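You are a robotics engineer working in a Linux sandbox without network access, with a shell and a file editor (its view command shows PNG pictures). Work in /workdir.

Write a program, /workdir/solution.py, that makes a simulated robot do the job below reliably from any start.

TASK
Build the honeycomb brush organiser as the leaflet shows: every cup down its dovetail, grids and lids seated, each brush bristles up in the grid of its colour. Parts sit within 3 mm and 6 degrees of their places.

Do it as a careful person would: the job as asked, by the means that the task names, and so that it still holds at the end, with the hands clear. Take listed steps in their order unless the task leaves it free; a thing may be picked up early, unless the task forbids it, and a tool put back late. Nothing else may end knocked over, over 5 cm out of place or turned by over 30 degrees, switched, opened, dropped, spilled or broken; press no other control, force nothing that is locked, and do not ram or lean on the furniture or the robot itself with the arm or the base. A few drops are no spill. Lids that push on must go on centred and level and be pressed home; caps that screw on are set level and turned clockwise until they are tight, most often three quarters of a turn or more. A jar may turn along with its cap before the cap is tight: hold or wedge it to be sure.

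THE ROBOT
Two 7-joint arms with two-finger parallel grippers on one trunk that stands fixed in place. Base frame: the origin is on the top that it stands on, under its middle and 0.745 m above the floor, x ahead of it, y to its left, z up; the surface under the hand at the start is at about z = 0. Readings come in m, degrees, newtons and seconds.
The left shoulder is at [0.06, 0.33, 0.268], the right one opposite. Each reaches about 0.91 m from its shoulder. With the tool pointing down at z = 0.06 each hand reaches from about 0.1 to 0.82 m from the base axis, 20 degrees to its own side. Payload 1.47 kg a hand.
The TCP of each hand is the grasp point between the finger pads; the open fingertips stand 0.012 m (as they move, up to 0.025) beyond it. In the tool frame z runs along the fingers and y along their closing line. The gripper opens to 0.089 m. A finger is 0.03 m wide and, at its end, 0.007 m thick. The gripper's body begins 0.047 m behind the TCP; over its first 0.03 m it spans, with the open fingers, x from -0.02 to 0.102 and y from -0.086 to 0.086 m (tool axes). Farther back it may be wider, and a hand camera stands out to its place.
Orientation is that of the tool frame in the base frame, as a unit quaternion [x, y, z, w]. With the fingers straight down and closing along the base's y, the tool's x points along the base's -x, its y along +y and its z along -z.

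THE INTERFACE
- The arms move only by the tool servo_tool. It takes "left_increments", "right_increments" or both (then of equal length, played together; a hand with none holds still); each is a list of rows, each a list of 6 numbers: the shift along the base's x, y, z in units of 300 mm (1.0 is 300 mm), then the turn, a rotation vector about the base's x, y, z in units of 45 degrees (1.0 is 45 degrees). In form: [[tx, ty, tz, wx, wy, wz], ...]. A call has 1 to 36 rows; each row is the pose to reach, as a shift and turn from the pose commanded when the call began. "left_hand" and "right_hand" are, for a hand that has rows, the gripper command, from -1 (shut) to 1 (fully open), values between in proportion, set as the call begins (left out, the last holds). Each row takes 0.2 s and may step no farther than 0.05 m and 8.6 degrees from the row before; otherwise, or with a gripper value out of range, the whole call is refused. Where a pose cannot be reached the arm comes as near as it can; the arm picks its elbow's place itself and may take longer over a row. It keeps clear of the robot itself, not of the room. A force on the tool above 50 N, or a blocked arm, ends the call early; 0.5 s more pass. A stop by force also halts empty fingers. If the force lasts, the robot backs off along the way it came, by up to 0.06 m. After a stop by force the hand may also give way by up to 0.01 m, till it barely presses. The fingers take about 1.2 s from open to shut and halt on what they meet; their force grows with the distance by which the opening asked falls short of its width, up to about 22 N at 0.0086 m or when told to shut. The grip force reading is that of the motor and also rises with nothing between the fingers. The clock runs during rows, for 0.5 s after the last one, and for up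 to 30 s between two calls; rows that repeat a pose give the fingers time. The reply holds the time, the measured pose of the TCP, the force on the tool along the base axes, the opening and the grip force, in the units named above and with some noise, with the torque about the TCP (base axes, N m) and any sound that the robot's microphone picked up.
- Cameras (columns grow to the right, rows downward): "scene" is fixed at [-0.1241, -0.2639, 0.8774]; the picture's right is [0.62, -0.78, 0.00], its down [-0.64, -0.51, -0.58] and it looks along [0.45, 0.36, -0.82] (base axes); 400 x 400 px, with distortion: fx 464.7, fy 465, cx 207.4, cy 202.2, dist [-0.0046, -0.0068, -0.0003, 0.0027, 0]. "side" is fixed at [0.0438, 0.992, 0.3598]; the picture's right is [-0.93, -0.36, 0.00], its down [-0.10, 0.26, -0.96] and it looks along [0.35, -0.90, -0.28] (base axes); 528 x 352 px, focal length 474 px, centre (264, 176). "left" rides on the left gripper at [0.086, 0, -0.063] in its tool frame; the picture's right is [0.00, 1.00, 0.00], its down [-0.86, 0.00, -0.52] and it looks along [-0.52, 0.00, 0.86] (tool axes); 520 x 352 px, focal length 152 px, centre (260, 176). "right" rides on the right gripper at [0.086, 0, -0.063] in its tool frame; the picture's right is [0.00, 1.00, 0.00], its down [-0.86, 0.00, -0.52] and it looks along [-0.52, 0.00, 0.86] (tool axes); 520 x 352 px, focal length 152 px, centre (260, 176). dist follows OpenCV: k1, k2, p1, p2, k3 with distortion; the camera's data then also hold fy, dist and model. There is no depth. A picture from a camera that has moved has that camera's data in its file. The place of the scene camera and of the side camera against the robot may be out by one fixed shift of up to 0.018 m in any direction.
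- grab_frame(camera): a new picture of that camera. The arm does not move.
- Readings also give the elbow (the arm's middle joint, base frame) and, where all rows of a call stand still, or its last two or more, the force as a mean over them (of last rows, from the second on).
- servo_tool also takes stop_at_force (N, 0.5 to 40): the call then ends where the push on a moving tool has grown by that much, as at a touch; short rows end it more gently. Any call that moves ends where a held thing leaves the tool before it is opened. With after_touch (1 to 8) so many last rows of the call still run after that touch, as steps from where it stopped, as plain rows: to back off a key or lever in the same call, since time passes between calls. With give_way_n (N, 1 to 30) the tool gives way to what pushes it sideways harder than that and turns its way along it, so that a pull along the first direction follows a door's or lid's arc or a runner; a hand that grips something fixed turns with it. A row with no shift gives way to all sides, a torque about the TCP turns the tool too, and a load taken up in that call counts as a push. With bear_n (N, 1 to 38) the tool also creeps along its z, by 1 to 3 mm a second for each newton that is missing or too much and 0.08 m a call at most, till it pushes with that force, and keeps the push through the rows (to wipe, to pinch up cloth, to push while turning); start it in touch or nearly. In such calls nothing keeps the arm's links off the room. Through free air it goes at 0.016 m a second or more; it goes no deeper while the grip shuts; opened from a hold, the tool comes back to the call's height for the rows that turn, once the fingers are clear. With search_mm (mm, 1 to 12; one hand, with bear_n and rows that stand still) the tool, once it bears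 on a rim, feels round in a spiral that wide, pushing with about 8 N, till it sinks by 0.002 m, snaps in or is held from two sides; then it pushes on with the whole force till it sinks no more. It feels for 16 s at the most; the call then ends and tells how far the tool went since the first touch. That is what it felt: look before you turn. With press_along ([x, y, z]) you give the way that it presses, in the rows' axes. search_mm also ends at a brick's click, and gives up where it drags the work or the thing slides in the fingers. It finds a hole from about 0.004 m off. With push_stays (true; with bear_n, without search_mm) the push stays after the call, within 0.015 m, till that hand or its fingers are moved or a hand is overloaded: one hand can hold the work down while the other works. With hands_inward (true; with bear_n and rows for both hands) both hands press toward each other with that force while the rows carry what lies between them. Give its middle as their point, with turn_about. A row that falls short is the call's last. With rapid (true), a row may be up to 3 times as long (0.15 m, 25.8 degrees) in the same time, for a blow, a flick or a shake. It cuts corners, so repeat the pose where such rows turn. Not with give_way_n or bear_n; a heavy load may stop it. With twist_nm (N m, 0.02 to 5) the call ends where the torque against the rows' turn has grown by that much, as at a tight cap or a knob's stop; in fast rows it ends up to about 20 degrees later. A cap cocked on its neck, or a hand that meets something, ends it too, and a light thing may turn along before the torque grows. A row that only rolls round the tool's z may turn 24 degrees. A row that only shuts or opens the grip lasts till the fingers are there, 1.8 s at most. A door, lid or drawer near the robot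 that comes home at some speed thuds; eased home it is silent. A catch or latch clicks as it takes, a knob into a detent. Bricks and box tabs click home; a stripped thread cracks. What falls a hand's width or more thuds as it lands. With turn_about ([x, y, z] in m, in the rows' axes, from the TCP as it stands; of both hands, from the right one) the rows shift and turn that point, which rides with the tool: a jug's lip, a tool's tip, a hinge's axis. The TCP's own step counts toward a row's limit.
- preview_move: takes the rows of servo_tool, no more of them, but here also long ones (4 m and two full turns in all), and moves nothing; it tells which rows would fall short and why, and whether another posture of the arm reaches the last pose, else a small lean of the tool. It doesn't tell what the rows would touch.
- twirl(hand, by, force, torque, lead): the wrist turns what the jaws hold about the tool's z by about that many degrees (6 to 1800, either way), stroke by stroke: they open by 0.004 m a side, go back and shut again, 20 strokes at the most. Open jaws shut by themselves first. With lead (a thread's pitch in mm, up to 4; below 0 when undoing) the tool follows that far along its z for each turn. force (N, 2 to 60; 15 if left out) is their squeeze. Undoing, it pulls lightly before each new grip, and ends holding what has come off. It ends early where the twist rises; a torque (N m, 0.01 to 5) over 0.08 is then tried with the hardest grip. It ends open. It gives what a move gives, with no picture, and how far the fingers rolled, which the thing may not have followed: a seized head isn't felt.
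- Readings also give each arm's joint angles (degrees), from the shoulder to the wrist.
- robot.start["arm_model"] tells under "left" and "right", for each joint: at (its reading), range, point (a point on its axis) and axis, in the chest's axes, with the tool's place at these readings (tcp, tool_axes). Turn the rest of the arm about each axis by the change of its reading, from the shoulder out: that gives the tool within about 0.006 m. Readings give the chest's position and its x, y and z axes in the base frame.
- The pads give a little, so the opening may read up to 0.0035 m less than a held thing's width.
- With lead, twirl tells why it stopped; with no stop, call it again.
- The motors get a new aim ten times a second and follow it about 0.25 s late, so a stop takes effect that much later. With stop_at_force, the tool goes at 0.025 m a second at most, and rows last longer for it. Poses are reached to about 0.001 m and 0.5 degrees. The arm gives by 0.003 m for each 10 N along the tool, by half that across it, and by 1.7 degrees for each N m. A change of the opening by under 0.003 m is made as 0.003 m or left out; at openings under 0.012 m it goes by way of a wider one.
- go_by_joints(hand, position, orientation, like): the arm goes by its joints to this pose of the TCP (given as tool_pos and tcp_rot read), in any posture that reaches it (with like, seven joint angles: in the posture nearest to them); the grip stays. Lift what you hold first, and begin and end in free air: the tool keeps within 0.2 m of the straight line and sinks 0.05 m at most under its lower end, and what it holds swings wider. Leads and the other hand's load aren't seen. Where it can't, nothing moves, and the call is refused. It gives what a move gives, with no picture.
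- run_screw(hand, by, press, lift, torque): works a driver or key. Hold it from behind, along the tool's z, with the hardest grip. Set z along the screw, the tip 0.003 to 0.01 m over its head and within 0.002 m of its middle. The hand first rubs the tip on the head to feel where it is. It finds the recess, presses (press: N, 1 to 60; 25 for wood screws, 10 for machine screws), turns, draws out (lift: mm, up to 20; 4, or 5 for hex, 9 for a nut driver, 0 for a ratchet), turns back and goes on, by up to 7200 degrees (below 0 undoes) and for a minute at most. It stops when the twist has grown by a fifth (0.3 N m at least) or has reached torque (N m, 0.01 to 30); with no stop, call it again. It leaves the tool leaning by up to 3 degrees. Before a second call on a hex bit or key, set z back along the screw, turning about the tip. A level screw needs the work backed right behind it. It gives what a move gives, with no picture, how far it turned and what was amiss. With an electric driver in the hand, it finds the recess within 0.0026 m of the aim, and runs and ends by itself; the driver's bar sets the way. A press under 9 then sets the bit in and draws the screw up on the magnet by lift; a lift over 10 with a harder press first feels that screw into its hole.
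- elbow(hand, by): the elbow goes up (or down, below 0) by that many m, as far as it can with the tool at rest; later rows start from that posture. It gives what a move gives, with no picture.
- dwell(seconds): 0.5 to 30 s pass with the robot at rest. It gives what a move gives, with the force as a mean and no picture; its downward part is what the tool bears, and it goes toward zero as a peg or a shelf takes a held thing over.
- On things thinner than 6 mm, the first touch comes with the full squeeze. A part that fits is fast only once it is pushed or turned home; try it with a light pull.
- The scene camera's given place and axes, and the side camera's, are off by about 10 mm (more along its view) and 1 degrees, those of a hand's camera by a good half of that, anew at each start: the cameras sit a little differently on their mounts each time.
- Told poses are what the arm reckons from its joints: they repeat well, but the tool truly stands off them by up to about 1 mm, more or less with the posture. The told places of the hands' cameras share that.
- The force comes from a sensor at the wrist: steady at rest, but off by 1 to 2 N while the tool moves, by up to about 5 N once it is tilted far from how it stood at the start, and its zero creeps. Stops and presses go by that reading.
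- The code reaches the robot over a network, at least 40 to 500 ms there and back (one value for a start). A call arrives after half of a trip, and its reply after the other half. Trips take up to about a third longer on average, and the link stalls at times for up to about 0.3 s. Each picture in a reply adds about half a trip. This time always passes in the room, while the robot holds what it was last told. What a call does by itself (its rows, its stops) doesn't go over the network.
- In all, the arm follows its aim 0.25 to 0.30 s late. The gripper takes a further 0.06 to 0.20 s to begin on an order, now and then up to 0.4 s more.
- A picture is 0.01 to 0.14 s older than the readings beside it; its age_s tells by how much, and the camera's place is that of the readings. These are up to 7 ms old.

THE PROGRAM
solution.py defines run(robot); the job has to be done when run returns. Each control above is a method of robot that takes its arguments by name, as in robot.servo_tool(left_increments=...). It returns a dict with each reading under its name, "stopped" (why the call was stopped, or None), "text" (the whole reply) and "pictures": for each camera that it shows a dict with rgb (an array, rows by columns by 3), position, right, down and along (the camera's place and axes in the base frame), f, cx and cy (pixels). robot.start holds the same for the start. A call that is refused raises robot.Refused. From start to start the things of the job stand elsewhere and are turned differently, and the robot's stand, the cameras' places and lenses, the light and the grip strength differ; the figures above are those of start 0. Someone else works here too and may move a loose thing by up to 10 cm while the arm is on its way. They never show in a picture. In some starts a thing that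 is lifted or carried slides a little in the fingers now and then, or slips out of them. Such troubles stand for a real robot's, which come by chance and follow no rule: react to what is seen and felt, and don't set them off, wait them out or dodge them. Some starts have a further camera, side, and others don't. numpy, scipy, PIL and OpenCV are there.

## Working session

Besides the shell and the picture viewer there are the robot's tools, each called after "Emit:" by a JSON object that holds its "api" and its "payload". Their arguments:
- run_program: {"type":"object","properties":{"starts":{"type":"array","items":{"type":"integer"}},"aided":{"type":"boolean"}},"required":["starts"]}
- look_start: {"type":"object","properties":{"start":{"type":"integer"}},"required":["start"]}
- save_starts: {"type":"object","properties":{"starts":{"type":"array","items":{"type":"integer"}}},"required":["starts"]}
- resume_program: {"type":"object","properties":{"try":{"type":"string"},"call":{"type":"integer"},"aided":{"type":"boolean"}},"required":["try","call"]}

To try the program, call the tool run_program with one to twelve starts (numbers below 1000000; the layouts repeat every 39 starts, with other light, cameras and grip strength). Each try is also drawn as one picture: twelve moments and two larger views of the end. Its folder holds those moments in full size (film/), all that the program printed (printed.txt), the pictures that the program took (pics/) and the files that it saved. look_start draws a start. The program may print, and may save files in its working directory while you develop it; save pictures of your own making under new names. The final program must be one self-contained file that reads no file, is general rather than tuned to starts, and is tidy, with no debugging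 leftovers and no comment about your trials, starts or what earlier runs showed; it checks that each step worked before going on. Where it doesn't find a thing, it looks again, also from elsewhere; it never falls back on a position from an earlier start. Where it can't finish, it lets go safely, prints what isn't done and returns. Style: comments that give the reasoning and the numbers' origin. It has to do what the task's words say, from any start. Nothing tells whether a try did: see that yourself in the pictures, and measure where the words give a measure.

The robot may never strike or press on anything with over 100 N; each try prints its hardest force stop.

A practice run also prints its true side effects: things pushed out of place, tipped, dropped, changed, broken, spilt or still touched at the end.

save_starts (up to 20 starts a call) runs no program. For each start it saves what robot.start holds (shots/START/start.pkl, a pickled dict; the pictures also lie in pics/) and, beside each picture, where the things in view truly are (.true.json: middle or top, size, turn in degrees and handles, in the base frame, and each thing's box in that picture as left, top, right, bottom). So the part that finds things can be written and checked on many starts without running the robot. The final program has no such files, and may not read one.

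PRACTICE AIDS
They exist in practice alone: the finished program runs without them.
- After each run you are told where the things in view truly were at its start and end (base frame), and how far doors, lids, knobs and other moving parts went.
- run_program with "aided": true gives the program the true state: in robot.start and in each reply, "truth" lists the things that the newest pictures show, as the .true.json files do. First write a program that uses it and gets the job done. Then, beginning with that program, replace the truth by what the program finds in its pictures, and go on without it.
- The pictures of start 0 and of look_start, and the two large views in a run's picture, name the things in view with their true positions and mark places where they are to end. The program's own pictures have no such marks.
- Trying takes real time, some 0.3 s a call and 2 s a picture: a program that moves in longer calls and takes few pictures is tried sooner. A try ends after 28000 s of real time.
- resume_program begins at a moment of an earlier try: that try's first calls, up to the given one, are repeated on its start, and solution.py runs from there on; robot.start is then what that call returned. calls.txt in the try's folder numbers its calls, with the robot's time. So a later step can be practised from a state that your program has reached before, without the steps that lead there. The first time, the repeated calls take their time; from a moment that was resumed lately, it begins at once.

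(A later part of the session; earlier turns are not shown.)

```bash
cd /workdir && cat src/h_job.py
```

```text
# ----------------------------------------------------------------------------
# The organiser, as the leaflet shows it.
# ----------------------------------------------------------------------------
class Slot:
    """A place in the organiser, given from the part that carries it. period: the turn after which a part is alike."""

    def __init__(self, kind, base, offset, period):
        self.kind, self.base, self.offset, self.period = kind, base, offset, period
        self.thing = None

    @property
    def pose(self):
        return self.base.thing.pose @ self.offset

    @property
    def depth(self):
        """How far a part goes down from where it would land if it missed."""
        if self.kind in BRUSHES:
            return LID_TOP - self.offset[2, 3]
        return HUB_TOP - PLATE_TOP if self.kind in CUPS else PLUG

    def targets(self):
        """The part's equal poses, each with its cost. The last cup's neighbours leave the fingers no
        room to take it all the way: it is let go with its rail wholly in the dovetail."""
        if self.kind in CUPS:
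            return [(self.pose, 0)] + [(lifted(self.pose, lift), 1 + 100 * lift) for lift in (0.014, 0.017, 0.020)]
        return [(self.pose @ spin(z=turn), 0) for turn in range(0, 360, self.period)]

    def feelers(self, outward, ahead, misses):
        """The offsets at which to try for the opening, given the ways out from the hub and toward the camera."""
        if self.kind in CUPS:       # not farther out, where the rail would pass its slot by
            way, steps = outward, [(0, 0), (-1.8, 0), (0, 1.8), (0, -1.8)]
        elif self.kind in COVERS:   # a plug finds its way from 1.2 mm off; a picture errs most along the line of sight
            way, steps = ahead, [(0, 0), (-1.7, 0), (1.7, 0), (-3.4, 0), (3.4, 0), *itertools.product((-0.9, 0.9, -2.6, 2.6), (-1.5, 1.5))]
        else:                       # a hole takes a tip from 3.3 mm off; after a first miss, the tip is measured again
            way, steps = ahead, [(0, 0), (3.5, 0), (-3.5, 0), (0, 3.5), (0, -3.5)][:5 if misses else 1]
        return [(heading(bearing(way)) * along + heading(bearing(way) + 90) * across) / 1000 for along, across in steps]

    def distance(self, place):
        """How far the middle of a part at place is from where it belongs."""
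        middle = UP * SHAPES[self.kind].middle[2]
        return np.linalg.norm(apply(place, middle) - apply(self.pose, middle))

    def settle(self, views, others):
        """Fit a part within the play that it has in this place. From a single start, the fit might
        take the inner edge of a cup's 2.5 mm wall for the outer."""
        shape, lean = SHAPES[self.kind], 1 if self.kind in BRUSHES else 0.01
        starts = [self.pose @ shift(*aside) for aside in [(0, 0), *polygon(0.002, 4)]]
        fits = [refine(shape, start, views, others, (1, 1, 0.01, lean, lean, 1.5), NARROW) for start in starts]
        fits = [fit for fit in fits if self.distance(fit.pose) < 0.004] or [judge(shape, self.pose, views, others)]
        return max(fits, key=lambda fit: fit.support - 15 * self.distance(fit.pose))    # the nearer, in a near tie

    def seat(self, thing):
        self.thing, thing.slot = thing, self

    def vacate(self):
        self.thing.slot, self.thing = None, None


def leaflet_steps(stand):
    """The leaflet's steps, each a list of slots. Angles are about the hub: 0 is to the right, 90 the back."""
    root = Slot("stand", None, None, 60)
    root.seat(stand)
    cups = {angle: Slot(kind, root, spin(z=angle) @ shift(SEAT_RADIUS, 0, PLATE_TOP) @ spin(z=180), 360)
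            for kind, angles in (("tall", (60, 120)), ("medium", (0, 180)), ("low", (240, 300))) for angle in angles}
    covers = [Slot(kind, cups[angle], shift(z=CUP_HEIGHT[cups[angle].kind] - PLUG) @ spin(z=180 - angle), 60 if kind == "lid" else 120)
              for kind, angle in (("lid", 240), ("lid", 300), ("lid", 0), ("lid", 180), ("black grid", 120), ("purple grid", 60))]
    floor = CUP_FLOOR + PLUG - CUP_HEIGHT["tall"]
    brushes = [Slot(grid.kind.replace("grid", "brush"), grid, pose(heading(hole) * HOLE_RING + UP * floor), 15)
               for grid in covers[4:] for hole in HOLE_ANGLES]
    return [[slot for slot in cups.values() if slot.kind == kind] for kind in CUPS] + [covers, brushes]


def resting_places(thing, spots):
    """Poses, with their costs, in which a part can be put down to be taken anew: upright if the hand
    can manage it, else as near to that as will do, and not turned as it was the last times."""
    if thing.kind in CUPS:      # on its side, it lies on a flat other than the rail's
        ways = [(0, 0, 0)] + [(90, roll, 4) for roll in (60, 120, 180, 240, 300) if tilt_of(thing.pose) > 45]
    elif thing.kind in COVERS:  # from 60 degrees it drops back onto its plug; at 72 it stands on edge, at 141 on its knob
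        ways = [(0, 0, 0)] + [(tilt, roll, tilt / 15) for tilt in (25, 45, 60, 72, 141) for roll in range(0, 360, 30)
                              if tilt < tilt_of(thing.pose) + 5]
    else:
        ways = [(90, roll, 0) for roll in range(0, 360, 15)]
    places = []
    for (rank, spot), (tilt, roll, cost), yaw in itertools.product(enumerate(spots), ways, range(0, 360, 45)):
        place = pose(spot, rotation((0, 0, yaw)) @ rotation((0, tilt, 0)) @ rotation((0, 0, roll))) @ shift(*-thing.shape.middle)
        cost += 0.3 * rank + 2 * sum(gap_between(place, earlier)[1] < 25 for earlier in thing.rested)
        places.append((lifted(place, -apply(place, thing.shape.skin)[:, 2].min()), cost))
    return places


# ----------------------------------------------------------------------------
# The job.
# ----------------------------------------------------------------------------
TRIES = 9           # for one slot; putting a part down to take it anew counts as one
ROUNDS = 3          # of building and inspecting
TOUCH = 5           # N: well above the 1 to 2 N by which the reading is off in motion


class Job:
    def __init__(self, robot):
        self.arms = [Arm(robot, "left"), Arm(robot, "right")]
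        self.world = World()
        self.planner = Planner(self.world, self.arms)
        self.busy = self.arms[1]    # the one arm that is not at rest
        self.steps, self.doubtful = [], []
        self.scans = 0
        self.lost_at = None         # where a part was last known that has gone from there

    # Getting about.
    def use(self, arm):
        if arm is not self.busy:
            self.travel(self.planner.rests[self.busy])
            self.busy = arm

    def move(self, arm, goal, near):
        """Swing the arm to goal, in a posture near the given one."""
        self.use(arm)
        joints = arm.solve(goal, near)
        stops = arm.allows(joints) and self.planner.route(arm, goal, joints)
        log("travel", arm.name, show(goal), np.round(joints).astype(int).tolist() if stops else None, stops and len(stops)) #DEV
        if not stops:
            raise Unreachable("the %s arm has no clear way to its goal" % arm.name)
        for stop in stops[:-1]:
            arm.swing(arm.forward(stop)[0], stop)
        arm.swing(goal, joints)

    def travel(self, station, goal=None):
        """Go to a station, or to a goal above it; one that proves out of reach is not planned for again."""
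        try:
            self.move(station.arm, station.tool if goal is None else goal, station.joints)
        except Unreachable:
            self.planner.refused.append(station)
            raise

    def rise(self, arm, stand_off=0.0):
        """Draw the hand back along its fingers, then lift it above the things."""
        backed = arm.aim @ shift(z=-stand_off)
        goal = self.planner.above(backed, arm.gap, self.planner.space(arm.held), load_of(arm.held, arm.grasp))
        if stand_off:
            arm.glide(backed, 0.06)
        if gap_between(goal, backed)[0] > 0.002:
            arm.glide(goal, 0.1)

    def peek(self, arm, point, height, back, sides, pitch):
        """A picture from a viewpoint, as a list: empty if the arm cannot get there."""
        station = self.planner.viewpoint(arm, point, height, back, sides, pitch)
        with contextlib.suppress(Unreachable):
            if station:
                self.travel(station)
                return [arm.look()]
        return []

    def look_round(self, arm, point, count=3, back=0.08, pitch=5):
        """Pictures of a point from several sides. The lens is wide: the hand need not come nearer than 0.26 m to its foot."""
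        way = (point - arm.shoulder) * (1, 1, 0)
        point = point + unit(way) * max(0, 0.26 - np.linalg.norm(way))
        outward = bearing(way) + 25 * (self.scans % 3)
        sides = np.linspace(-120, 120, count) * (1 if (arm.joints[6] > 0) == (arm.name == "right") else -1)
        return [view for side in sides
                for view in self.peek(arm, point, 0.25, back, outward + side + np.array([0, 25, -25]), pitch)]

    def look_over(self, arm, point):
        """The same from above and then aslant, which shows heights and how the brushes lean."""
        return self.look_round(arm, point, 3) + self.look_round(arm, point, 4, 0.17, -15)

    def nearer_arm(self, point):
        return self.busy if self.busy.held else self.arms[int(point[1] < -0.05)]

    # Finding things.
    def scan(self, arm):
        """Pictures from 0.3 m up, in a zigzag over the arm's half of the table. Each new scan takes other places."""
        ys = np.arange(0.1, 0.7, 0.08) if arm.name == "left" else np.arange(-0.36, 0.1, 0.08)
        views = []
        for k, y in enumerate(ys + 0.02 * (self.scans // 2)):
            point = np.array([0.25 if (k + self.scans) % 2 else 0.41, y, 0])
            views += self.peek(arm, point, 0.3, 0, bearing(arm.shoulder - point) + np.array([35, -35, 80, -80]), 15)
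        return views

    def calibrate(self, arm, middle, views):
        """Take the hub from four sides and slants, and fit the camera's place on the hand to that."""
        outward = bearing(middle - arm.shoulder)
        for side, pitch, back, height in ((120, 10, 0.02, 0.29), (40, -25, 0.07, 0.23), (-40, 0, 0.05, 0.275), (-120, -25, 0.09, 0.23)):
            side *= 1 if arm.name == "left" else -1
            # Where the robot itself is in the way, the view is turned a little or taken from farther out.
            for aside, turn in itertools.product(((0, 0, 0), (0.05, 0, 0), (0.05, -0.05, 0), (0.1, -0.05, 0)), (0, 30, -30)):
                taken = self.peek(arm, middle + aside, height, back, [outward + side + turn], pitch)
                views += taken
                if taken:
                    break
        fits = [(view, find_stand([view], middle, 0.025)) for view in views
                if view.arm is arm and np.linalg.norm((view.camera[:3, 3] - middle)[:2]) < 0.2]
        sightings = [(view, fit.pose) for view, fit in fits if fit]
        if len(sightings) < 2:
            raise Setback("the %s camera does not see the stand well enough" % arm.name)
        if self.world.stand:
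            fit = calibrate(arm, sightings, self.world.stand.pose, 0.7)
        else:
            start = upright(np.median([place[:3, 3] for _, place in sightings], axis=0) * (1, 1, 0), yaw_of(sightings[-1][1]))
            fit = calibrate(arm, sightings, start, 10)
        log("calibrated", arm.name, len(sightings), "%.2f" % fit.support, show(fit.pose), diff(np.eye(4), arm.camera_error)) #DEV
        if fit.support < 0.45:
            arm.camera_error = np.eye(4)
            raise Setback("the %s camera's views of the stand do not agree" % arm.name)
        return fit.pose

    def survey(self):
        """Find the stand, calibrate both cameras on it, and find the leaflet and the parts."""
        left, right = self.arms
        self.world.things.clear()
        self.world.stand = None
        views = self.scan(left)
        fits = [find_stand([view], view.camera[:3, 3], 0.16) for view in views if view.camera[1, 3] < 0.45]
        fit = max(filter(None, fits), key=lambda fit: fit.support * np.sqrt(fit.seen), default=None)
        if not fit:
            raise Setback("the stand is not in sight")
        place = self.calibrate(left, fit.pose[:3, 3] * (1, 1, 0), views)
        # The stand is alike from six sides. Its back, for the tall cups, is the side away from the robot.
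        self.world.stand = self.world.add("stand", like_turn(place, spin(z=-90)))
        views += self.scan(right)
        self.calibrate(right, place[:3, 3], views)
        leaflet = find_leaflet(views)
        if not leaflet:
            raise Setback("the leaflet is not in sight")
        self.world.add("leaflet", leaflet.pose)
        self.world.note_table(views)
        self.steps = leaflet_steps(self.world.stand)
        self.world.seek(views, CUPS + COVERS)
        self.report() #DEV
        brushes = self.world.of_kind(*BRUSHES)
        if brushes and any(map(self.world.missing, BRUSHES)):     # in their rack they hide each other
            self.search_near(np.mean([brush.middle for brush in brushes], axis=0), ())
        if any(map(self.world.missing, KIT)):
            self.search_table(CUPS + COVERS)

    def report(self): #DEV
        log("world", "; ".join(t.kind + show(t.pose) + (str(t.votes.round().astype(int).tolist()) if t.kind in CUPS else "") for t in self.world.things), "missing", [k for k in KIT if self.world.missing(k)]) #DEV

    def search_table(self, may_lie):
        self.scans += 1
        views = [view for arm in (self.busy, self.planner.other(self.busy)) for view in self.scan(arm)]
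        self.world.review(views)
        self.world.seek(views, may_lie)
        self.report() #DEV

    def search_near(self, point, may_lie=KIT):
        """Look for missing parts round a point: someone may have moved one by 0.1 m, or it fell there."""
        views = self.look_round(self.nearer_arm(point), point, 4)
        self.world.review(views)
        self.world.seek(views, may_lie, point, 0.15)
        self.report() #DEV

    def lose(self, thing, why):
        self.world.things.remove(thing)
        self.lost_at = thing.middle
        raise Setback("the %s %s" % (thing.kind, why))

    def sight(self, arm, thing):
        """Settle a loose part's pose in a new picture."""
        view, others, before = arm.look(), self.world.bodies(thing), thing.pose
        slack = (2, 2, 1, 1.5, 1.5, 0.01) if thing.kind in BRUSHES else (3, 3, 2, 3, 3, 4)
        fit = refine(fitting_shape(thing.kind), thing.pose, [view], others, slack)
        log("sight", thing.kind, "%.2f %d" % (fit.support, fit.seen), "like %.2f" % likeness(thing.kind, fit.pose, [view], others), diff(before, fit.pose)) #DEV
        if fit.support < REFUTED:
            self.lose(thing, "is not where it was")
        # One picture tells a thin rod's distance to 1 mm, half as well as the earlier ones from several sides.
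        if thing.kind not in BRUSHES or np.linalg.norm(apply(fit.pose, thing.shape.middle) - thing.middle) > 0.0025:
< truncated lines 270-423 >
...lf.world.bodies(base))
            log("base %.2f %d" % (fit.support, fit.seen), diff(base.pose, fit.pose), truly(Thing(base.kind, fit.pose))) #DEV
            if fit.support > PLAUSIBLE and fit.seen > 15:
                # A grid is seen so much aslant that the picture is worth no more than the knowledge of its seat.
                base.pose = between(slot.base.pose, fit.pose, 0.5 if slot.kind in BRUSHES else 1)
        return sure

    def insert(self, slot, k, station, misses):
        arm = station.arm
        thing, space = arm.held, self.planner.space(arm.held)
        lift = slot.targets()[k][0][2, 3] - slot.pose[2, 3]

        def over(height, out=0.0):
            """The tool's pose with the part at height above its seat, and that far out from the hub."""
            outward = unit((slot.pose - self.world.stand.pose)[:3, 3] * (1, 1, 0))
            return pose(UP * (height - lift) + outward * out) @ slot.targets()[k][0] @ arm.grasp.tool

        self.travel(station, self.planner.above(station.tool, arm.gap, space, load_of(thing, arm.grasp)))
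        if not (self.aim_at(arm, slot) or self.show_held(arm) or thing.kind in BRUSHES):
            raise Setback("the %s does not show in the fingers as it should" % thing.kind)
        station.check(over(lift))
        # Wait just above what borders on the way down; a cover, higher, so as not to hide its cup.
        wait = space.top(slot.pose[:3, 3], 0.009 if slot.kind in BRUSHES else 0.036) + 0.007 - slot.pose[2, 3]
        wait = max(wait, 0.042 * (slot.kind in COVERS))
        # A neighbour may lean 3 mm into the way. So cups and covers come down farther out, and move in at the last.
        out = 0.006 * (slot.kind not in BRUSHES)
        if not arm.can_follow([over(wait, out), over(lift)]):
            self.planner.refused.append(station)
            raise Unreachable("the %s hand cannot get down to the stand" % arm.name)
        for _ in range(3):
            arm.glide(over(wait, out), 0.08)
            self.aim_at(arm, slot)
            station.check(over(lift))
            distance, angle = gap_between(arm.tool, over(wait, out))
            if distance < 0.002 and angle < 1.5:
                break
        entry = slot.depth + 0.006
        if arm.probe(over(entry, out), TOUCH) > 0.004:
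            raise Setback("something is in the way of the %s" % thing.kind)
        for aside in slot.feelers(unit((over(0, 1) - over(0))[:3, 3]), arm.aim[:3, 0], misses):
            arm.settle(pose(aside) @ over(entry))
            log("entry", np.round(aside * 1000, 1), diff(over(entry), arm.tool), arm.force) #DEV
            if (self.lower_brush if slot.kind in BRUSHES else self.push_home)(arm, slot, over(lift)):
                break
            arm.glide(lifted(arm.aim, over(entry)[2, 3] - arm.aim[2, 3]))
        else:
            raise Setback("the %s does not find its way in" % thing.kind)
        self.let_go(arm)
        view = arm.look()
        self.follow_stand(arm, view)
        # Taking a part out again is the greater risk, so one picture alone does not condemn it.
        if not (self.is_seated(thing, slot, [view]) or self.is_seated(thing, slot, self.look_over(arm, thing.middle))):
            thing.votes[:], self.lost_at = 0, thing.middle
            raise Setback("the %s is not seated" % thing.kind)
        slot.seat(thing)

    def push_home(self, arm, slot, seat):
        """Lower a cup or cover until it bears, with the tool about at seat. False if it does not enter."""
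        def short():
            return arm.tool[2, 3] - seat[2, 3]

        def height():
            return (arm.tool @ inverse(arm.grasp.tool))[2, 3] - slot.pose[2, 3]

        def guided():
            """A cup with its whole rail in the dovetail slides home by itself, however it binds in the hand."""
            return slot.kind in CUPS and height() < HUB_TOP - PLATE_TOP - RAIL_TOP + 0.003

        def lower(force, **options):
            arm.probe(lifted(arm.aim, seat[2, 3] - beyond - arm.aim[2, 3]), force, **options)
            log("lower", force, diff(seat, arm.tool), arm.force) #DEV

        # One camera judges heights to 3 mm. So aim that far past the seat, unless the part is to be let go above it.
        beyond = 0.003 * (height() - short() < 0.005)
        lower(TOUCH)
        if height() > slot.depth - 0.003:
            lower(2 * TOUCH)        # enough for a chamfer to push a cup along its play
        if height() > slot.depth - 0.003:
            return False
        # What has entered and rubs is pushed harder, the hand yielding sideways so that it does not bind.
        if short() > 0.0015 or slot.kind in COVERS:
            lower(12, give_way_n=2)
        if short() > 0.003 and not guided():
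            lower(25, give_way_n=2)
        if short() > 0.0045 and slot.kind in COVERS:     # it has only dipped in on one side
            return False
        if short() > 0.0045 and not guided() or np.linalg.norm((arm.tool - seat)[:2, 3]) > 0.005:
            raise Setback("the %s does not go down into its place" % slot.kind)
        return True

    def lower_brush(self, arm, slot, seat):
        """Lower a brush onto the cup's floor. False if it lands on the grid instead."""
        def lower(height, *touch, **options):
            arm.probe(lifted(arm.aim, seat[2, 3] + height - arm.aim[2, 3]), *touch, **options)
            log("lower", touch, diff(seat, arm.tool), arm.force) #DEV
            return arm.tool[2, 3] - seat[2, 3] - height < 0.004

        # A stop takes 0.25 s. At 8 mm a second the push stays so light that the brush does not pivot in the fingers.
        if not lower(slot.depth - 0.009, 3, 0.008):
            return False
        if not (lower(0.003, TOUCH) or lower(0.003, 2 * TOUCH, give_way_n=1.5)):
            raise Setback("the %s does not go down into its place" % slot.kind)
        lower(-0.002, 2.5, 0.005)       # a brush that drops the last millimetre may come to lean
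        return True

    def is_seated(self, thing, slot, views):
        """Measure a part against its place. Once in, its fit holds it within 1.5 mm, and the pictures add up to 2.5 mm."""
        others, brush = self.world.bodies(thing), thing.kind in BRUSHES
        # It lies anywhere between where it was let go and its seat.
        fall = thing.pose[2, 3] - slot.pose[2, 3]
        free = max((refine(thing.shape, lifted(thing.pose, -drop), views, others, (2, 2, 3, 3, 3, 0.01 if brush else 3))
                    for drop in np.linspace(fall, 0, int(abs(fall) / 0.004) + 1)), key=lambda fit: fit.support)
        home = slot.settle(views, others)
        angle = tilt_of(free.pose) if brush else gap_between(like_turn(free.pose, slot.pose, slot.period), slot.pose)[1]
        near = slot.distance(free.pose) < 0.004 and angle < 5
        middle = shift(*thing.shape.middle * UP) #DEV
        log("seated?", thing.kind, "%.2f %d" % (free.support, free.seen), diff(slot.pose @ middle, like_turn(free.pose, slot.pose, slot.period) @ middle), "home %.2f" % home.support, diff(slot.pose @ middle, home.pose @ middle)) #DEV
        # A fit that strays counts only if it is clearly the better. Thin brushes, which hide each other, bear least.
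        seated = max(home.support, free.support) > PLAUSIBLE - 0.1 * brush and (near or home.support > free.support - 0.06)
        if seated and thing.kind in CUPS:   # it has to be mouth up, and a rail that shows on an outer side is not in the dovetail
            rail = sum(rail_votes(thing.kind, home.pose, view, others) for view in views)
            mouth = sum(mouth_vote(thing.kind, home.pose, view, others) for view in views)
            log("rail after", rail.round().astype(int).tolist(), "mouth %.0f" % mouth) #DEV
            seated = rail[2:5].max() < SURE and mouth > -SURE / 2
        if seated or free.support > PLAUSIBLE:
            thing.pose = (home if seated else free).pose
        return seated

    # The order of work.
    def in_the_way(self, slot):
        """Loose parts that lie in a slot or over it."""
        reach = 0.012 if slot.kind in BRUSHES else 0.036
        return [thing for thing in self.world.loose() if thing is not self.busy.held
                and np.hypot(*(thing.skin - slot.pose[:3, 3]).T[:2]).min() < reach]

    def fetch(self, slot):
        """Take a part for the slot; failing that, one that has to be put elsewhere first."""
        if self.lost_at is not None:
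            point, self.lost_at = self.lost_at, None
            self.search_near(point)
        for thing in self.in_the_way(slot):     # one that slipped, or was doubted, may be in its place after all
            if thing.kind == slot.kind and self.is_seated(thing, slot, self.look_over(self.arms[0], thing.middle)):
                return slot.seat(thing)
        if not self.world.loose(slot.kind):
            self.search_table([slot.kind])
        parts, blockers = self.world.loose(slot.kind), self.in_the_way(slot)
        if not parts:
            raise Setback("no %s is in sight" % slot.kind)
        for cup in parts if slot.kind in CUPS else ():
            self.study(cup)
        way = self.planner.transfer([part for part in parts if set(blockers) <= {part}], slot.targets(), self.busy)
        for thing in blockers + parts:
            way = way or self.way_to_rest(thing, slot)
        for thing in [] if way else blockers + parts:
            push = (lies(thing.pose) or thing.kind not in BRUSHES) and self.planner.shove(thing)
            if push:
                log("SHOVE", thing.kind, show(thing.pose), show(push[0].tool), push[1]) #DEV
                self.shove(thing, *push)
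        for thing in self.world.loose(*CUPS, *COVERS):      # a neighbour may be what leaves no room
            if thing not in parts and min(np.linalg.norm(thing.middle - part.middle) for part in parts) < 0.1:
                way = way or self.way_to_rest(thing, slot)
        if not way:
            self.search_near(parts[0].middle)
            raise Setback("no grasp fits a %s" % slot.kind)
        thing, grasp, station, _, end = way
        log("PICK", thing.kind, show(thing.pose), station.arm.name, "grasp", show(grasp.tool @ spin(x=180)), "cost %.1f %.1f %.1f" % (grasp.cost, station.cost, end.cost), "F" * int(station.joints[5] < 0), "to", show(end.tool @ inverse(grasp.tool))) #DEV
        self.pick(thing, grasp, station)

    def deliver(self, slot, misses):
        """Fit the held part. Where that is not on, or has failed again and again, put it down to take it anew."""
        arm = self.busy
        patience = 1 if arm.held.in_doubt else 4    # a cup whose rail was hidden may be turned wrongly
        way = (arm.held.kind == slot.kind and misses < patience and not self.in_the_way(slot)
               and self.planner.transfer([arm.held], slot.targets(), arm))
        if way:
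            self.insert(slot, way[3], way[4], misses)
        else:
            self.put_down(arm, slot)

    def recover(self):
        """After a setback: learn whether the hand still holds its part, and lift it clear."""
        arm = self.busy
        if arm.held:
            arm.set_gap(0)
            if arm.gap < 0.004:
                self.world.things.remove(arm.held)
                self.lost_at, arm.held = arm.tool[:3, 3], None
                print("The part has slipped out of the fingers.")
        self.rise(arm)

    def attempt(self, step):
        try:
            step()
            return True
        except (Setback, ValueError) as setback:    # a fit that has nothing to go by fails with the latter
            print("Setback: %s." % setback)
            if isinstance(setback, ValueError): print("CRASH", _tb.format_exc()) #DEV
            self.count = getattr(self, "count", 0) + 1 #DEV
            if self.count > 22: raise SystemError("dev abort") #DEV
        try:
            self.recover()
        except Setback as setback:
            print("Setback: %s." % setback)
        return False

    def fill(self, slot):
        misses = 0
        for _ in range(TRIES):
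            if slot.thing or not slot.base.thing:
                return
            if not self.busy.held:
                misses = 0
                self.attempt(lambda: self.fetch(slot))
            if self.busy.held:
                misses += not self.attempt(lambda: self.deliver(slot, misses))

    def slots(self):
        return [slot for step in self.steps for slot in step]

    def inspect(self):
        """Look the organiser over from all round, and take up again what is out of its place."""
        middle = self.world.stand.pose[:3, 3]
        views = self.look_over(self.arms[0], middle)
        if not (self.world.track_stand(views) or self.world.track_stand(views, search_round=True)):
            raise Setback("the stand is not where it was")
        self.doubtful = []
        for slot in reversed(self.slots()):
            thing = slot.thing
            if (thing and judge(thing.shape, thing.pose, views, self.world.bodies(thing)).seen > 25
                    and not self.is_seated(thing, slot, views)):
                if any(other.thing and other.base is slot for other in self.slots()):
                    self.doubtful.append(slot)      # it carries others, which sit well
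                else:
                    slot.vacate()
                    thing.votes[:], self.lost_at = 0, middle

    def empty_hand(self):
        """Put down what is held; failing a good spot, right where the hand is, by touch."""
        arm = self.busy
        for _ in range(2):
            if arm.held:
                self.attempt(lambda: self.put_down(arm))
        if arm.held:
            arm.probe(lifted(arm.aim, -lowest(arm.aim, arm.gap, load_of(arm.held, arm.grasp))), 3)
            self.let_go(arm)

    def work(self):
        for self.scans in range(3):
            if self.attempt(self.survey):
                break
        for _ in range(ROUNDS if self.steps else 0):
            for step in self.steps:
                for slot in self.planner.order([slot for slot in step if slot.base.thing and not slot.thing]):
                    self.fill(slot)
            self.attempt(self.empty_hand)
            self.attempt(self.inspect)
            if all(slot.thing for slot in self.slots()):
                break

    def finish(self):
        self.attempt(self.recover)
        self.attempt(self.empty_hand)
        self.attempt(lambda: self.travel(self.planner.rests[self.busy]))
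        undone = [slot.kind for slot in self.slots() if not slot.thing or slot in self.doubtful]
        if not self.steps:
            print("Not done: nothing is built, as the stand or the leaflet was not found.")
        elif undone:
            print("Not done: these parts are not in their places: %s." % ", ".join(undone))
        else:
            print("Done: all 18 parts are in their places.")


def run(robot):
    job = Job(robot)
    global JOB; JOB = job #DEV
    try:
        job.work()
    finally:
        job.count = -9 #DEV
        job.finish()
```

```bash
cd /workdir && sed -n 268,426p src/h_job.py
```

```text
        # One picture tells a thin rod's distance to 1 mm, half as well as the earlier ones from several sides.
        if thing.kind not in BRUSHES or np.linalg.norm(apply(fit.pose, thing.shape.middle) - thing.middle) > 0.0025:
            thing.pose = fit.pose
        if thing.kind in CUPS:
            thing.weigh([view], others)
            log("rail", thing.votes.round().astype(int).tolist()) #DEV
        if gap_between(before, thing.pose)[1] > 20:
            raise Setback("the %s is turned otherwise than it seemed" % thing.kind)

    def study(self, cup):
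        """Make sure of a cup's rail and mouth: look along one that lies, and from all round if doubt remains."""
        arm, others = self.nearer_arm(cup.middle), self.world.bodies(cup)
        for end in (0, 180) if lies(cup.pose) else ():
            sides = bearing(cup.pose[:3, 2]) % 180 + end + np.array([0, 20, -20, 40, -40])
            cup.weigh(self.peek(arm, cup.middle, 0.2, 0.19, sides, -15), others)
            log("ends", show(cup.pose), cup.votes.round().astype(int).tolist()) #DEV
        if cup.in_doubt:
            cup.weigh(self.look_round(arm, cup.middle), others)
            log("more rail", cup.votes.round().astype(int).tolist()) #DEV

    def follow_stand(self, arm, view):
        if not self.world.track_stand([view]):
            self.rise(arm)
            self.world.track_stand(self.look_round(arm, self.world.stand.pose[:3, 3]), search_round=True)
            raise Setback("the stand is not where it was")

    def sight_held(self, arm, view):
        """Measure how the part sits in the fingers. Tells whether that is sure; a brush's tip has to be where expected."""
        thing, grasp = arm.held, arm.grasp
        if arm.gap < grasp.width - 0.005:
            raise Setback("the fingers have closed further")
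        if thing.kind in BRUSHES and not grasp.firm:     # held square on, it lies along the picture's edge
            return False
        before = view.tool @ inverse(grasp.taken) #DEV
        if thing.kind in BRUSHES:
            thing.pose, tip = fit_held_brush(thing.shape, view, grasp.tool)
            sure = tip is not None and abs(tip) < 0.002
        else:
            # Each fit starts anew from how the part was taken, so that the pictures' errors do not add up.
            fit, slid = fit_held(thing.shape, view, grasp.taken, 5 if thing.kind in COVERS else 0.7)
            thing.pose, sure = fit.pose, fit.support > REFUTED
            if slid:
                grasp.taken = inverse(fit.pose) @ view.tool
                log("slid") #DEV
        log("held", thing.kind, diff(inverse(view.tool) @ before, inverse(view.tool) @ thing.pose), truly(thing)) #DEV
        grasp.tool = inverse(thing.pose) @ view.tool
        return sure

    def show_held(self, arm):
        """Hold the part at other places until it stands out against what lies behind it. Tells whether it did."""
        start, joints, sure = arm.aim, arm.joints, False
        aside = np.cross(UP, start[:3, 0])
        for rise, across in ((0.04, 0), (0.02, 0.05), (0.02, -0.05), (0.08, 0), (0.06, 0.1), (0.06, -0.1)):
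            with contextlib.suppress(Unreachable):
                if not sure:
                    self.move(arm, pose(UP * rise + unit(aside) * across) @ start, joints)
                    sure = self.sight_held(arm, arm.look())
        self.move(arm, start, joints)
        return sure

    # Taking and leaving parts.
    def pick(self, thing, grasp, station):
        arm = station.arm

        def backed():
            return thing.pose @ grasp.tool @ shift(z=-grasp.stand_off)

        self.travel(station, self.planner.above(lifted(backed(), 0.04), grasp.opening, self.planner.space()))
        arm.set_gap(grasp.opening)
        self.sight(arm, thing)
        if not arm.can_follow([backed(), thing.pose @ grasp.tool]):
            self.planner.refused.append(station)
            raise Unreachable("the %s hand cannot get down to the %s" % (arm.name, thing.kind))
        arm.glide(backed(), 0.1)
        self.sight(arm, thing)
        if gap_between(arm.tool, backed())[0] > 0.0015:
            arm.glide(backed())
        left = arm.probe(thing.pose @ grasp.tool, TOUCH)
        log("down", diff(thing.pose @ grasp.tool, arm.tool), arm.force) #DEV
        if left > 0.003:
            self.planner.blocked.append(thing.pose @ grasp.tool)
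            self.rise(arm, grasp.stand_off)
            self.lose(thing, "or something beside it stopped the fingers")
        arm.set_gap(0)
        log("grip %.4f" % arm.gap, arm.force) #DEV
        if not -0.0045 < arm.gap - grasp.width < 0.003:     # the pads give by up to 3.5 mm
            arm.set_gap(grasp.opening)
            self.rise(arm, grasp.stand_off)
            self.lose(thing, "is not between the fingers")
        # The jaws centre the part, whatever the pictures said.
        held = inverse(arm.tool) @ thing.pose
        held[1, 3] = inverse(grasp.tool)[1, 3]
        held[:3, :3] = grasp.tool[:3, :3].T
        arm.held, arm.grasp = thing, copy.copy(grasp)
        arm.grasp.tool = arm.grasp.taken = inverse(held)
        self.rise(arm)

    def let_go(self, arm):
        thing, grasp = arm.held, arm.grasp
        thing.pose = arm.tool @ inverse(grasp.tool)
        arm.held = None
        arm.set_gap(grasp.width + RELEASE)
        self.rise(arm, grasp.stand_off)
        return thing

    def way_to_rest(self, thing, slot):
        """The way to a free spot of the table: if it can be had, to one from which the part can be taken
        on to its slot; else to one at which it can be stood up; else to any."""
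        space = self.planner.space(thing)
        places = [(place, cost) for place, cost in resting_places(thing, self.world.free_spots(thing))
                  if thing.kind not in BRUSHES or space.round_points(apply(place, thing.shape.skin[::4]), 0.03) > 0.02]
        goals = [([place for place in places if tilt_of(place[0]) < 1][:16], False)]
        if slot and slot.kind == thing.kind:
            goals.insert(0, (slot.targets(), True))
        for targets, firm in goals:
            holds = self.planner.holds(thing, targets, firm)
            way = holds and self.planner.transfer([thing], places, self.busy, False, holds)
            if way:
                return way
        return self.planner.transfer([thing], places, self.busy, False)

    def shove(self, thing, station, push):
        arm = station.arm
        self.travel(station, self.planner.above(station.tool, 0, self.planner.space()))
        arm.set_gap(0)
        if arm.probe(station.tool, 3) < 0.003:
            arm.probe(pose(push) @ station.tool, 3)
        self.planner.blocked.append(station.tool)   # if the part is still there, this way is of no use
        self.rise(arm)
        self.lose(thing, "had to be pushed into the open")

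    def put_down(self, arm, slot=None):
        thing, way = arm.held, self.way_to_rest(arm.held, slot)
        if not way:
            raise Setback("there is no spot to put the %s down" % thing.kind)
        _, grasp, _, _, station = way
        place = station.tool @ inverse(grasp.tool)
        log("put down", thing.kind, show(place)) #DEV
        self.travel(station, self.planner.above(station.tool, arm.gap, self.planner.space(thing), load_of(thing, grasp)))
        sure = self.sight_held(arm, arm.look())
        station.check(place @ grasp.tool)
        if sure:
            arm.glide(lifted(place @ grasp.tool, 0.025), 0.1)
        arm.probe(lifted(place @ grasp.tool, -0.001), 3)
        self.let_go(arm)
        thing.rested.append(place)
        self.sight(arm, thing)

    def aim_at(self, arm, slot):
        """Measure the held part and its place in one picture, so that the camera's errors cancel."""
        view = arm.look()
        sure = self.sight_held(arm, view)
        self.follow_stand(arm, view)
        base = slot.base.thing
        if base is not self.world.stand:
            fit = slot.base.settle([view], self.world.bodies(base))
            log("base %.2f %d" % (fit.support, fit.seen), diff(base.pose, fit.pose), truly(Thing(base.kind, fit.pose))) #DEV
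            if fit.support > PLAUSIBLE and fit.seen > 15:
                # A grid is seen so much aslant that the picture is worth no more than the knowledge of its seat.
```

```bash
cd /workdir && cat src/e_finding.py
```

```text
# ----------------------------------------------------------------------------
# Finding the stand, and on it the true place of a hand's camera.
# ----------------------------------------------------------------------------
STAND = SHAPES["stand"]
HUB_MARKS = STAND.marks[STAND.marks[:, 2] > HUB_TOP - 1e-4]
SIXTH_TURNS = [rotation((0, 0, yaw)) for yaw in range(0, 60, 10)]
# The support of a true fit lies between 0.45 and 0.9. That of a false one is about 0.25, and up to 0.5 as a search's best.
REFUTED, PLAUSIBLE, FOUND = 0.35, 0.4, 0.55


def like_turn(place, model, period=60):
    """Of a symmetric thing's equal poses, the one turned most like the model."""
    turn = bearing(place[:3, :3].T @ model[:3, 0])
    return place @ spin(z=turn - wrap(turn, period))


def find_stand(views, middle, radius, others=(), slack=(8, 8, 8, 1, 1, 8)):
    """The stand within radius of middle, or None. By default it may seem sunk or aslant, as it
    does to a camera that is not yet calibrated."""
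    places = lattice((-radius, -radius, 0), (radius, radius, 0), 0.0025) + (*middle[:2], 0)
    scores, turns = search(lambda view, turn: HUB_MARKS, SIXTH_TURNS, places, views, 1.0)
    fits = [refine(STAND, pose(places[k], SIXTH_TURNS[turns[k]]), views, others, slack, WIDE + NARROW)
            for k in peaks(scores, places, 0.015, 2 + int(radius / 0.02))]
    return max((fit for fit in fits if fit.support > FOUND and fit.seen > 30), key=lambda fit: fit.support, default=None)


def find_moved(shape, place, views, others):
    """The stand with what is built on it, within 0.12 m and 60 degrees of place; or None."""
    places = lattice((-0.12, -0.12, 0), (0.12, 0.12, 0), 0.003) + place[:3, 3]
    turns = [rotation((0, 0, yaw)) @ place[:3, :3] for yaw in range(-60, 61, 5)]
    marks = shape.edges(UP)
    marks = marks[(marks[:, 2] > 0.05) & (np.abs(marks[:, 5]) < 0.1) & ~shape.hides(UP, marks[:, :3])]     # the rims
    scores, best = search(lambda view, turn: marks[::len(marks) // 200 + 1], turns, places, views, 1.0)
    fits = [refine(shape, pose(places[k], turns[best[k]]), views, others, ON_TABLE) for k in peaks(scores, places, 0.015, 6)]
    return max((fit for fit in fits if fit.support > FOUND - 0.1), key=lambda fit: fit.support, default=None)


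def calibrate(arm, sightings, stand, stand_slack):
    """Find how the camera sits on its mount from (view, the stand's pose by that view alone).

    Gives the fit of the stand, which may shift and turn on the table by about stand_slack.
    """
    slack = np.array([6, 6, 12, 0.7, 0.7, 0.7, stand_slack, stand_slack, stand_slack])   # the mounts' stated scatter
    corners = np.array([(*corner, z) for corner in hexagon(FLAT)[::2] for z in (PLATE_TOP, HUB_TOP)])
    seen = [apply(inverse(view.camera) @ like_turn(place, stand), corners) for view, place in sightings]
    views = [view for view, _ in sightings]

    def moved(x):
        return stand @ nudge((x[6], x[7], 0, 0, 0, x[8]))

    def misfit(x):
        gaps = [apply(view.told @ nudge(x), points) - apply(moved(x), corners) for view, points in zip(views, seen)]
        return np.concatenate([np.ravel(gaps) / 0.002, x / slack])

    # First make the single sightings agree, which brings the edges within reach; then fit the edges.
    rough = optimize.least_squares(misfit, np.zeros(9), loss="soft_l1").x
    for spans in (WIDE, NARROW):
        arm.camera_error = nudge(rough)
        terms = [(view, view.visible_edges(STAND, moved(rough)),
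                  lambda x, told=view.told: inverse(told @ nudge(rough + x)) @ moved(rough + x)) for view in views]
        rough = rough + adjust(terms, slack, spans)
    arm.camera_error = nudge(rough)
    return judge(STAND, moved(rough), views)


# ----------------------------------------------------------------------------
# Finding the other things.
# ----------------------------------------------------------------------------
def nearest(views, point, most, within=0.42):
    """The views that have point in the picture from close by."""
    ranked = sorted(views, key=lambda view: -view.nearness(point))
    return [view for view in ranked if np.linalg.norm(view.camera[:3, 3] - point) < within
            and view.colour_votes(point, "white")][:most]


def find_leaflet(views):
    """The leaflet leans back by 30 degrees on an easel, somewhere along the back of the table."""
    shape, places = SHAPES["leaflet"], lattice((0.42, 0.0, 0), (0.6, 0.44, 0), 0.004)
    turns = [rotation((0, 0, yaw)) @ rotation((0, 30, 0)) for yaw in range(-14, 15, 2)]
    scores, best = search(lambda view, turn: shape.marks[::2], turns, places, views)
    k = scores.argmax()
    fit = refine(shape, pose(places[k], turns[best[k]]), views, slack=(3, 3, 1, 0.3, 0.5, 1), pivot=np.eye(4))
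    return fit if fit.support > 0.35 else None      # its thin lines bear less than a body's edges


def attitudes(tilts, step, rolls):
    """Turns that tilt a thing's axis by each of tilts, toward all sides, step degrees apart."""
    return [rotation((0, 0, side)) @ rotation((0, tilt, 0)) @ rotation((0, 0, roll)) for tilt in tilts
            for side in np.linspace(0, 360, max(1, round(360 * np.sin(np.radians(tilt)) / step)), endpoint=False)
            for roll in rolls]


def ways_to_rest(kind, fallen):
    """How a cup or cover may lie. Each way is the height of a point on its axis, the heights above the
    table at which that point may be, the part's turns, and colours that have to show near that point."""
    paint, colour = SHAPES[kind].paint, COLOUR[kind]
    standing = attitudes((0, 14), 14, range(0, 60, 10))     # one foot on the board's edge tilts a part
    if kind in CUPS:
        height = CUP_HEIGHT[kind]
        if fallen:
            ball = UP * height / 2 + 0.015 * np.vstack([np.eye(3), -np.eye(3)])
            return [(height / 2, np.arange(0.026, 0.058, 0.004), attitudes((30, 45, 60, 75, 90), 10, (0, 30)), {colour: ball})]
        return [(height, height + np.array([0.001, BOARD_TOP - 0.001, PLATE_TOP]), standing, paint)]
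    if not fallen:
        return [(LID_TOP, np.arange(0.012, 0.025, 0.004), standing, paint)]
    # A fallen cover may lie on the organiser, stand on edge, or rest on its knob and an edge of its plate.
    paint, rolls = {"warm": [UP * 0.019], colour: 0.4 * paint[colour]}, range(0, 60, 15)
    return [(LID_TOP, np.arange(0.012, 0.125, 0.004), attitudes((0, 15, 30, 50), 16, rolls), paint),
            (LID_TOP, np.arange(0.024, 0.038, 0.004), attitudes((70, 90), 16, rolls), paint),
            (0, 0.025 + np.array([0, BOARD_TOP]), attitudes([141], 9, [0]), {colour: paint[colour] * (1, 1, 0)})]


def colour_share(views, points, colour):
    """How much of points (places by points by 3) has the colour, over the views that show them."""
    agree, total = 0.0, 0.05
    for view in views:
        votes, near = view.colour_votes(points, colour), view.nearness(points[:, 0])
        agree, total = agree + (votes > 0).mean(axis=1) * near, total + (votes != 0).mean(axis=1) * near
    return agree / total


def likeness(kind, place, views, others):
    """How well the worst of a part's colours shows where it should; 1 if none of it is in sight."""
    shares = []
    for colour, points in SHAPES[kind].paint.items():
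        if colour != "warm" or tilt_of(place) < 110:    # a cover on its back hides its knob
            points = apply(place, points)
            votes = np.concatenate([view.colour_votes(points, colour)[view.shows(points, others)] for view in views])
            shares.append(((votes > 0).sum() + 0.5) / ((votes != 0).sum() + 0.5))
    return min(shares)


def fitting_shape(kind):
    """Loose cups are fitted without their rail, whose side is judged afterwards."""
    return PLAIN_CUPS.get(kind, SHAPES[kind])


def guesses(kind, fallen, *search_terms):
    """Rough poses at which the pictures suggest a part of this kind."""
    if kind in BRUSHES:
        return brush_guesses(kind, fallen, *search_terms)
    return [place for way in ways_to_rest(kind, fallen) for place in body_guesses(kind, fallen, way, *search_terms)]


def body_guesses(kind, fallen, way, views, low, high, ruled_out, most):
    """The likeliest poses of a cup or cover that rests in one way, between the corners low and high."""
    shape, (anchor, heights, turns, paint) = fitting_shape(kind), way
    step = 0.004 if fallen and kind in CUPS else 0.003
    cells = {}
    for height in heights:
        places = lattice((*low, height), (*high, height), step)
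        for colour, points in paint.items():
            places = places[colour_share(views, places[:, None] + points - UP * anchor, colour) > 0.45]
        for place in places[~ruled_out(places)]:
            cells.setdefault(tuple(place // 0.07), []).append(place)
    found = []
    # Which edges are in sight, and where an outline runs, is worked out once for each cell of places.
    for places in map(np.array, cells.values()):
        middle = places.mean(axis=0)

        def marks_for(view, turn):
            eye = turn.T @ (view.camera[:3, 3] - middle) + UP * anchor
            marks = shape.edges(eye)
            marks = marks[np.abs(marks[:, 2] - anchor) < (0.03 if kind in CUPS and not fallen else 0.07)]
            return marks[~shape.hides(eye, marks[:, :3])] - (0, 0, anchor, 0, 0, 0, 0)

        scores, best = search(marks_for, turns, places, nearest(views, middle, 4))
        found += [(scores[k], *places[k], best[k]) for k in peaks(scores, places, 0.012, 3)]
    found = np.array(found).reshape(-1, 5)
    return [pose(found[k, 1:4], turns[int(found[k, 4])]) @ shift(z=-anchor)
            for k in peaks(found[:, 0], found[:, 1:4], 0.012, most)]


def brush_guesses(kind, fallen, views, low, high, ruled_out, most):
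    """The same for a brush: a straight rod of the handle's colour that runs into a ferrule."""
    anchor, colour = 0.085, COLOUR[kind]
    axes = np.array([turn[:, 2] for turn in attitudes(range(0, 101, 5) if fallen else [0], 5, [0])])
    found = [np.zeros((0, 7))]
    for height in np.arange(0.005, 0.13, 0.003) if fallen else [anchor + BOARD_TOP]:
        places = lattice((*low, height), (*high, height), 0.003 if fallen else 0.002)
        places = places[colour_share(views, places[:, None], colour) > (0.6 if fallen else 0.4)]
        places = places[~ruled_out(places)]
        above_table = axes[np.minimum(height - axes[:, 2] * anchor, height + axes[:, 2] * 0.07) > -0.002]
        for some in np.array_split(places, len(places) * len(above_table) // 30000 + 1):
            rods = np.hstack([np.repeat(some, len(above_table), axis=0), np.tile(above_table, (len(some), 1))])
            for along, shade in ((-0.02, colour), (0.018, colour), (np.mean(FERRULE) - anchor, "warm")):
                rods = rods[colour_share(views, (rods[:, :3] + along * rods[:, 3:])[:, None], shade) > 0.4]
            score, total = np.zeros(len(rods)), np.full(len(rods), 2.0)
            for view in views if len(rods) else ():
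                aside = np.cross(rods[:, 3:], rods[:, :3] - view.camera[:3, 3])
                aside *= HANDLE / np.linalg.norm(aside, axis=1, keepdims=True)
                marks = np.stack([np.column_stack([along * rods[:, 3:] + side * aside, rods[:, 3:], np.ones(len(rods))])
                                  for along in np.linspace(-0.03, 0.05, 8) for side in (-1, 1)], axis=1)
                agreement, weight = sweep(view, marks, rods[:, :3], 1.0)
                score, total = score + agreement * view.nearness(rods[:, :3]), total + weight * view.nearness(rods[:, :3])
            found.append(np.column_stack([score / total, rods]))
    found = np.vstack(found)
    return [pose(found[k, 1:4], turn_onto(UP, found[k, 4:])) @ shift(z=-anchor)
            for k in peaks(found[:, 0], found[:, 1:4], 0.012, most)]


def either_end(kind, place):
    """A cup's pose, and that of one that takes up the same room with foot and mouth exchanged."""
    return place, place @ shift(z=CUP_HEIGHT[kind]) @ spin(x=180)


def look_alikes(kind, place):
    """Poses that a rough search cannot tell from place."""
    if kind in CUPS:
        return [end @ spin(z=roll) for end in either_end(kind, place) for roll in range(0, 60, 15 if lies(place) else 60)]
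    return [place, place @ spin(z=60)] if "grid" in kind else [place]


def best_fit(kind, place, views, others):
    """The best of the look-alikes; a toppled cup more likely leans mouth up, which settles a near tie."""
    shape = fitting_shape(kind)
    views = nearest(views, apply(place, shape.middle), 6)
    fits = [refine(shape, alike, views, others) for alike in look_alikes(kind, place)]
    fit = max(fits, key=lambda fit: fit.support + 0.02 * fit.pose[2, 2])
    fit = refine(shape, fit.pose, views, others, spans=NARROW)
    fit.likeness = likeness(kind, fit.pose, views, others) if views else 0
    return fit


def rail_votes(kind, place, view, others):
    """For each of a cup's six sides, how much the picture speaks for the rail being there.

    Edges that a rail would show count for it where they are found, and against it where not.
    """
    votes = []
    for side in range(0, 360, 60):
        trial = place @ spin(z=side)
        fit = judge(RAIL_ALONE, trial, [view], [(PLAIN_CUPS[kind], place), *others])
        votes.append((fit.support - REFUTED) * fit.seen)
    return np.array(votes)


def mouth_vote(kind, place, view, others):
    """The same for the cup's mouth being where its pose says. A mouth has 0.2 to 0.75 of its rim's
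    brightness, while a foot is as bright in its middle as at its edge."""
    rings = np.vstack([polygon(MOUTH / 2, 6), polygon((MOUTH + FLAT) / 2, 6)])
    points = apply(place, [(*point, CUP_HEIGHT[kind] + 0.0005) for point in rings])
    shown, tones = view.shows(points, others).reshape(2, 6), view.tones_at(points).mean(axis=1).reshape(2, 6)
    if shown.sum(axis=1).min() < 4 or angle_between(view.camera[:3, 3] - points[0], place[:3, 2]) > 72:
        return 0.0
    middle, rim = (np.median(ring[seen]) ** 2 for ring, seen in zip(tones, shown))
    return np.clip(50 * (0.77 - middle / rim), -12, 12) * np.sqrt(view.nearness(points[0]))


# ----------------------------------------------------------------------------
# A part in the fingers: it can shift along the pads and pivot between them.
# ----------------------------------------------------------------------------
def knocked_poses(shape, view, expected, pads):
    """Rough poses of a held part that a knock has pushed up the fingers or turned right round between them."""
    anchor, grip = pads[:3, 3], expected @ pads
    places = apply(grip, lattice((-0.02, 0, -0.035), (0.02, 0, 0.02), 0.0015))
    turns = [(grip @ spin(y=pivot) @ inverse(pads))[:3, :3] for pivot in range(-110, 111, 4)]

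    def marks_for(view, turn):
        eye = turn.T @ (view.camera[:3, 3] - grip[:3, 3]) + anchor
        marks = shape.edges(eye)
        return marks[~shape.hides(eye, marks[:, :3])] - (*anchor, 0, 0, 0, 0)

    scores, best = search(marks_for, turns, places, [view], 1.0)
    return [pose(places[k], turns[best[k]]) @ shift(*-anchor) for k in peaks(scores, places, 0.004, 12)]


def fit_held(shape, view, tool, roll):
    """Fit a cup or cover that was taken with the tool at this pose in its frame. Tells also whether it has slid.

    A knob lets its cover turn by roll degrees or so.
    """
    expected, pads = view.tool @ inverse(tool), tool @ shift(z=0.015)

    def best_of(starts):
        fits = [refine(shape, start, [view], (), (2, 0.7, 2, 0.7, 5, roll), WIDE + NARROW, pads) for start in starts]
        return max(fits, key=lambda fit: fit.support * min(fit.seen, 30), default=Fit(expected, 0, 0))

    fit = refine(shape, expected, [view], (), (1.7, 0.7, 0.7, 0.7, 1.5, roll), WIDE, pads)
    slid = best_of(lifted(expected @ pads @ nudge((along, 0, 0, 0, pivot, 0)) @ inverse(pads), -drop)     # by its weight
                   for along, drop, pivot in itertools.product((-5, 0, 5), (0, 0.005, 0.01, 0.015), (-12, 0, 12)))
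    log("  free", "%.2f > %.2f %d" % (fit.support, slid.support, slid.seen), diff(inverse(view.tool) @ expected @ pads, inverse(view.tool) @ slid.pose @ pads)) #DEV
    if max(fit.support, slid.support) < FOUND - 0.1:
        knocked = best_of(knocked_poses(shape, view, expected, pads))
        log("  wide", "%.2f %d" % (knocked.support, knocked.seen), diff(inverse(view.tool) @ expected @ pads, inverse(view.tool) @ knocked.pose @ pads)) #DEV
        slid = knocked if knocked.support > FOUND and knocked.seen > 30 else slid   # among so many, only a good fit counts
    return (slid, True) if slid.support > max(fit.support + 0.1, PLAUSIBLE) else (fit, False)


def tones_along(view, place, heights, aside=0.0):
    """The picture's tones at these heights of a rod, or that far beside it."""
    across = unit(np.cross(place[:3, 2], view.camera[:3, 3] - place[:3, 3]))
    return view.tones_at(apply(place, np.outer(heights, UP)) + aside * across)


def ferrule_shift(view, place):
    """By how much a held brush's ferrule begins higher than its pose says: where the colour turns warm."""
    heights = FERRULE[0] + np.arange(-0.035, 0.015, 0.00025)
    red, _, blue = sum(tones_along(view, place, heights, aside) for aside in (-0.0025, 0, 0.0025)).T
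    seen = heights[20 + np.convolve((red - blue) / (red + blue), np.repeat([1, -1], 20), "valid").argmax()]
    eye = apply(inverse(place), view.camera[:3, 3])
    return seen + (eye[2] - seen) * HANDLE / np.hypot(*eye[:2]) - FERRULE[0]    # that edge is on the rod's near side


def tip_shift(view, place):
    """The same for the handle's end; or None if it does not stand out from all that is round it."""
    heights = np.arange(0.08, -0.05, -0.00025)
    tones = [tones_along(view, place, heights, aside) for aside in (0, -0.0065, 0.0065)]
    core, left, right = np.linalg.norm(tones - np.median(tones[0][heights > 0.05], axis=0), axis=2)
    # Against the handle's own tone, its shading stays under 30, a grid of its colour under 65, the table near 120.
    first = np.argmax((core > 32) & (heights < 0.05))
    contrast = core[first:first + 20].max()
    if not first or contrast < 65:
        return None
    end = first - 8 + np.argmax(core[first - 8:] > contrast / 2)
    if min(np.median(side[end - 32:end]) for side in (left, right)) < 65:
        return None
    return heights[end] + 0.0005    # a rounded end, seen aslant, looks half a millimetre longer


def fit_held_brush(shape, view, tool):
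    """A held brush slides and pivots in a plane with the camera, where its outline shows neither.
    The ferrule's edge tells the one and the tip the other. Gives the pose and tip_shift."""
    pivot = pose(UP * 0.122, tool[:3, :3])
    place = refine(shape, view.tool @ inverse(tool), [view], (), (0.01, 1, 0.01, 1, 0.01, 1), WIDE, pivot).pose
    slide = ferrule_shift(view, place)
    if abs(slide) > 0.002:      # below that, the height at which it was taken is the surer
        place = place @ shift(z=slide)
    tip, eye = tip_shift(view, place), view.camera[:3, 3]
    log("  brush slide %.1f tip" % (slide * 1000), tip and round(tip * 1000, 1)) #DEV
    if tip is not None:
        sight = unit(apply(place, UP * tip) - eye)
        place = max((place @ pivot @ spin(y=angle) @ inverse(pivot) for angle in np.arange(-25, 25, 0.1)),
                    key=lambda turned_so: unit(turned_so[:3, 3] - eye) @ sight)
    return place, tip
```

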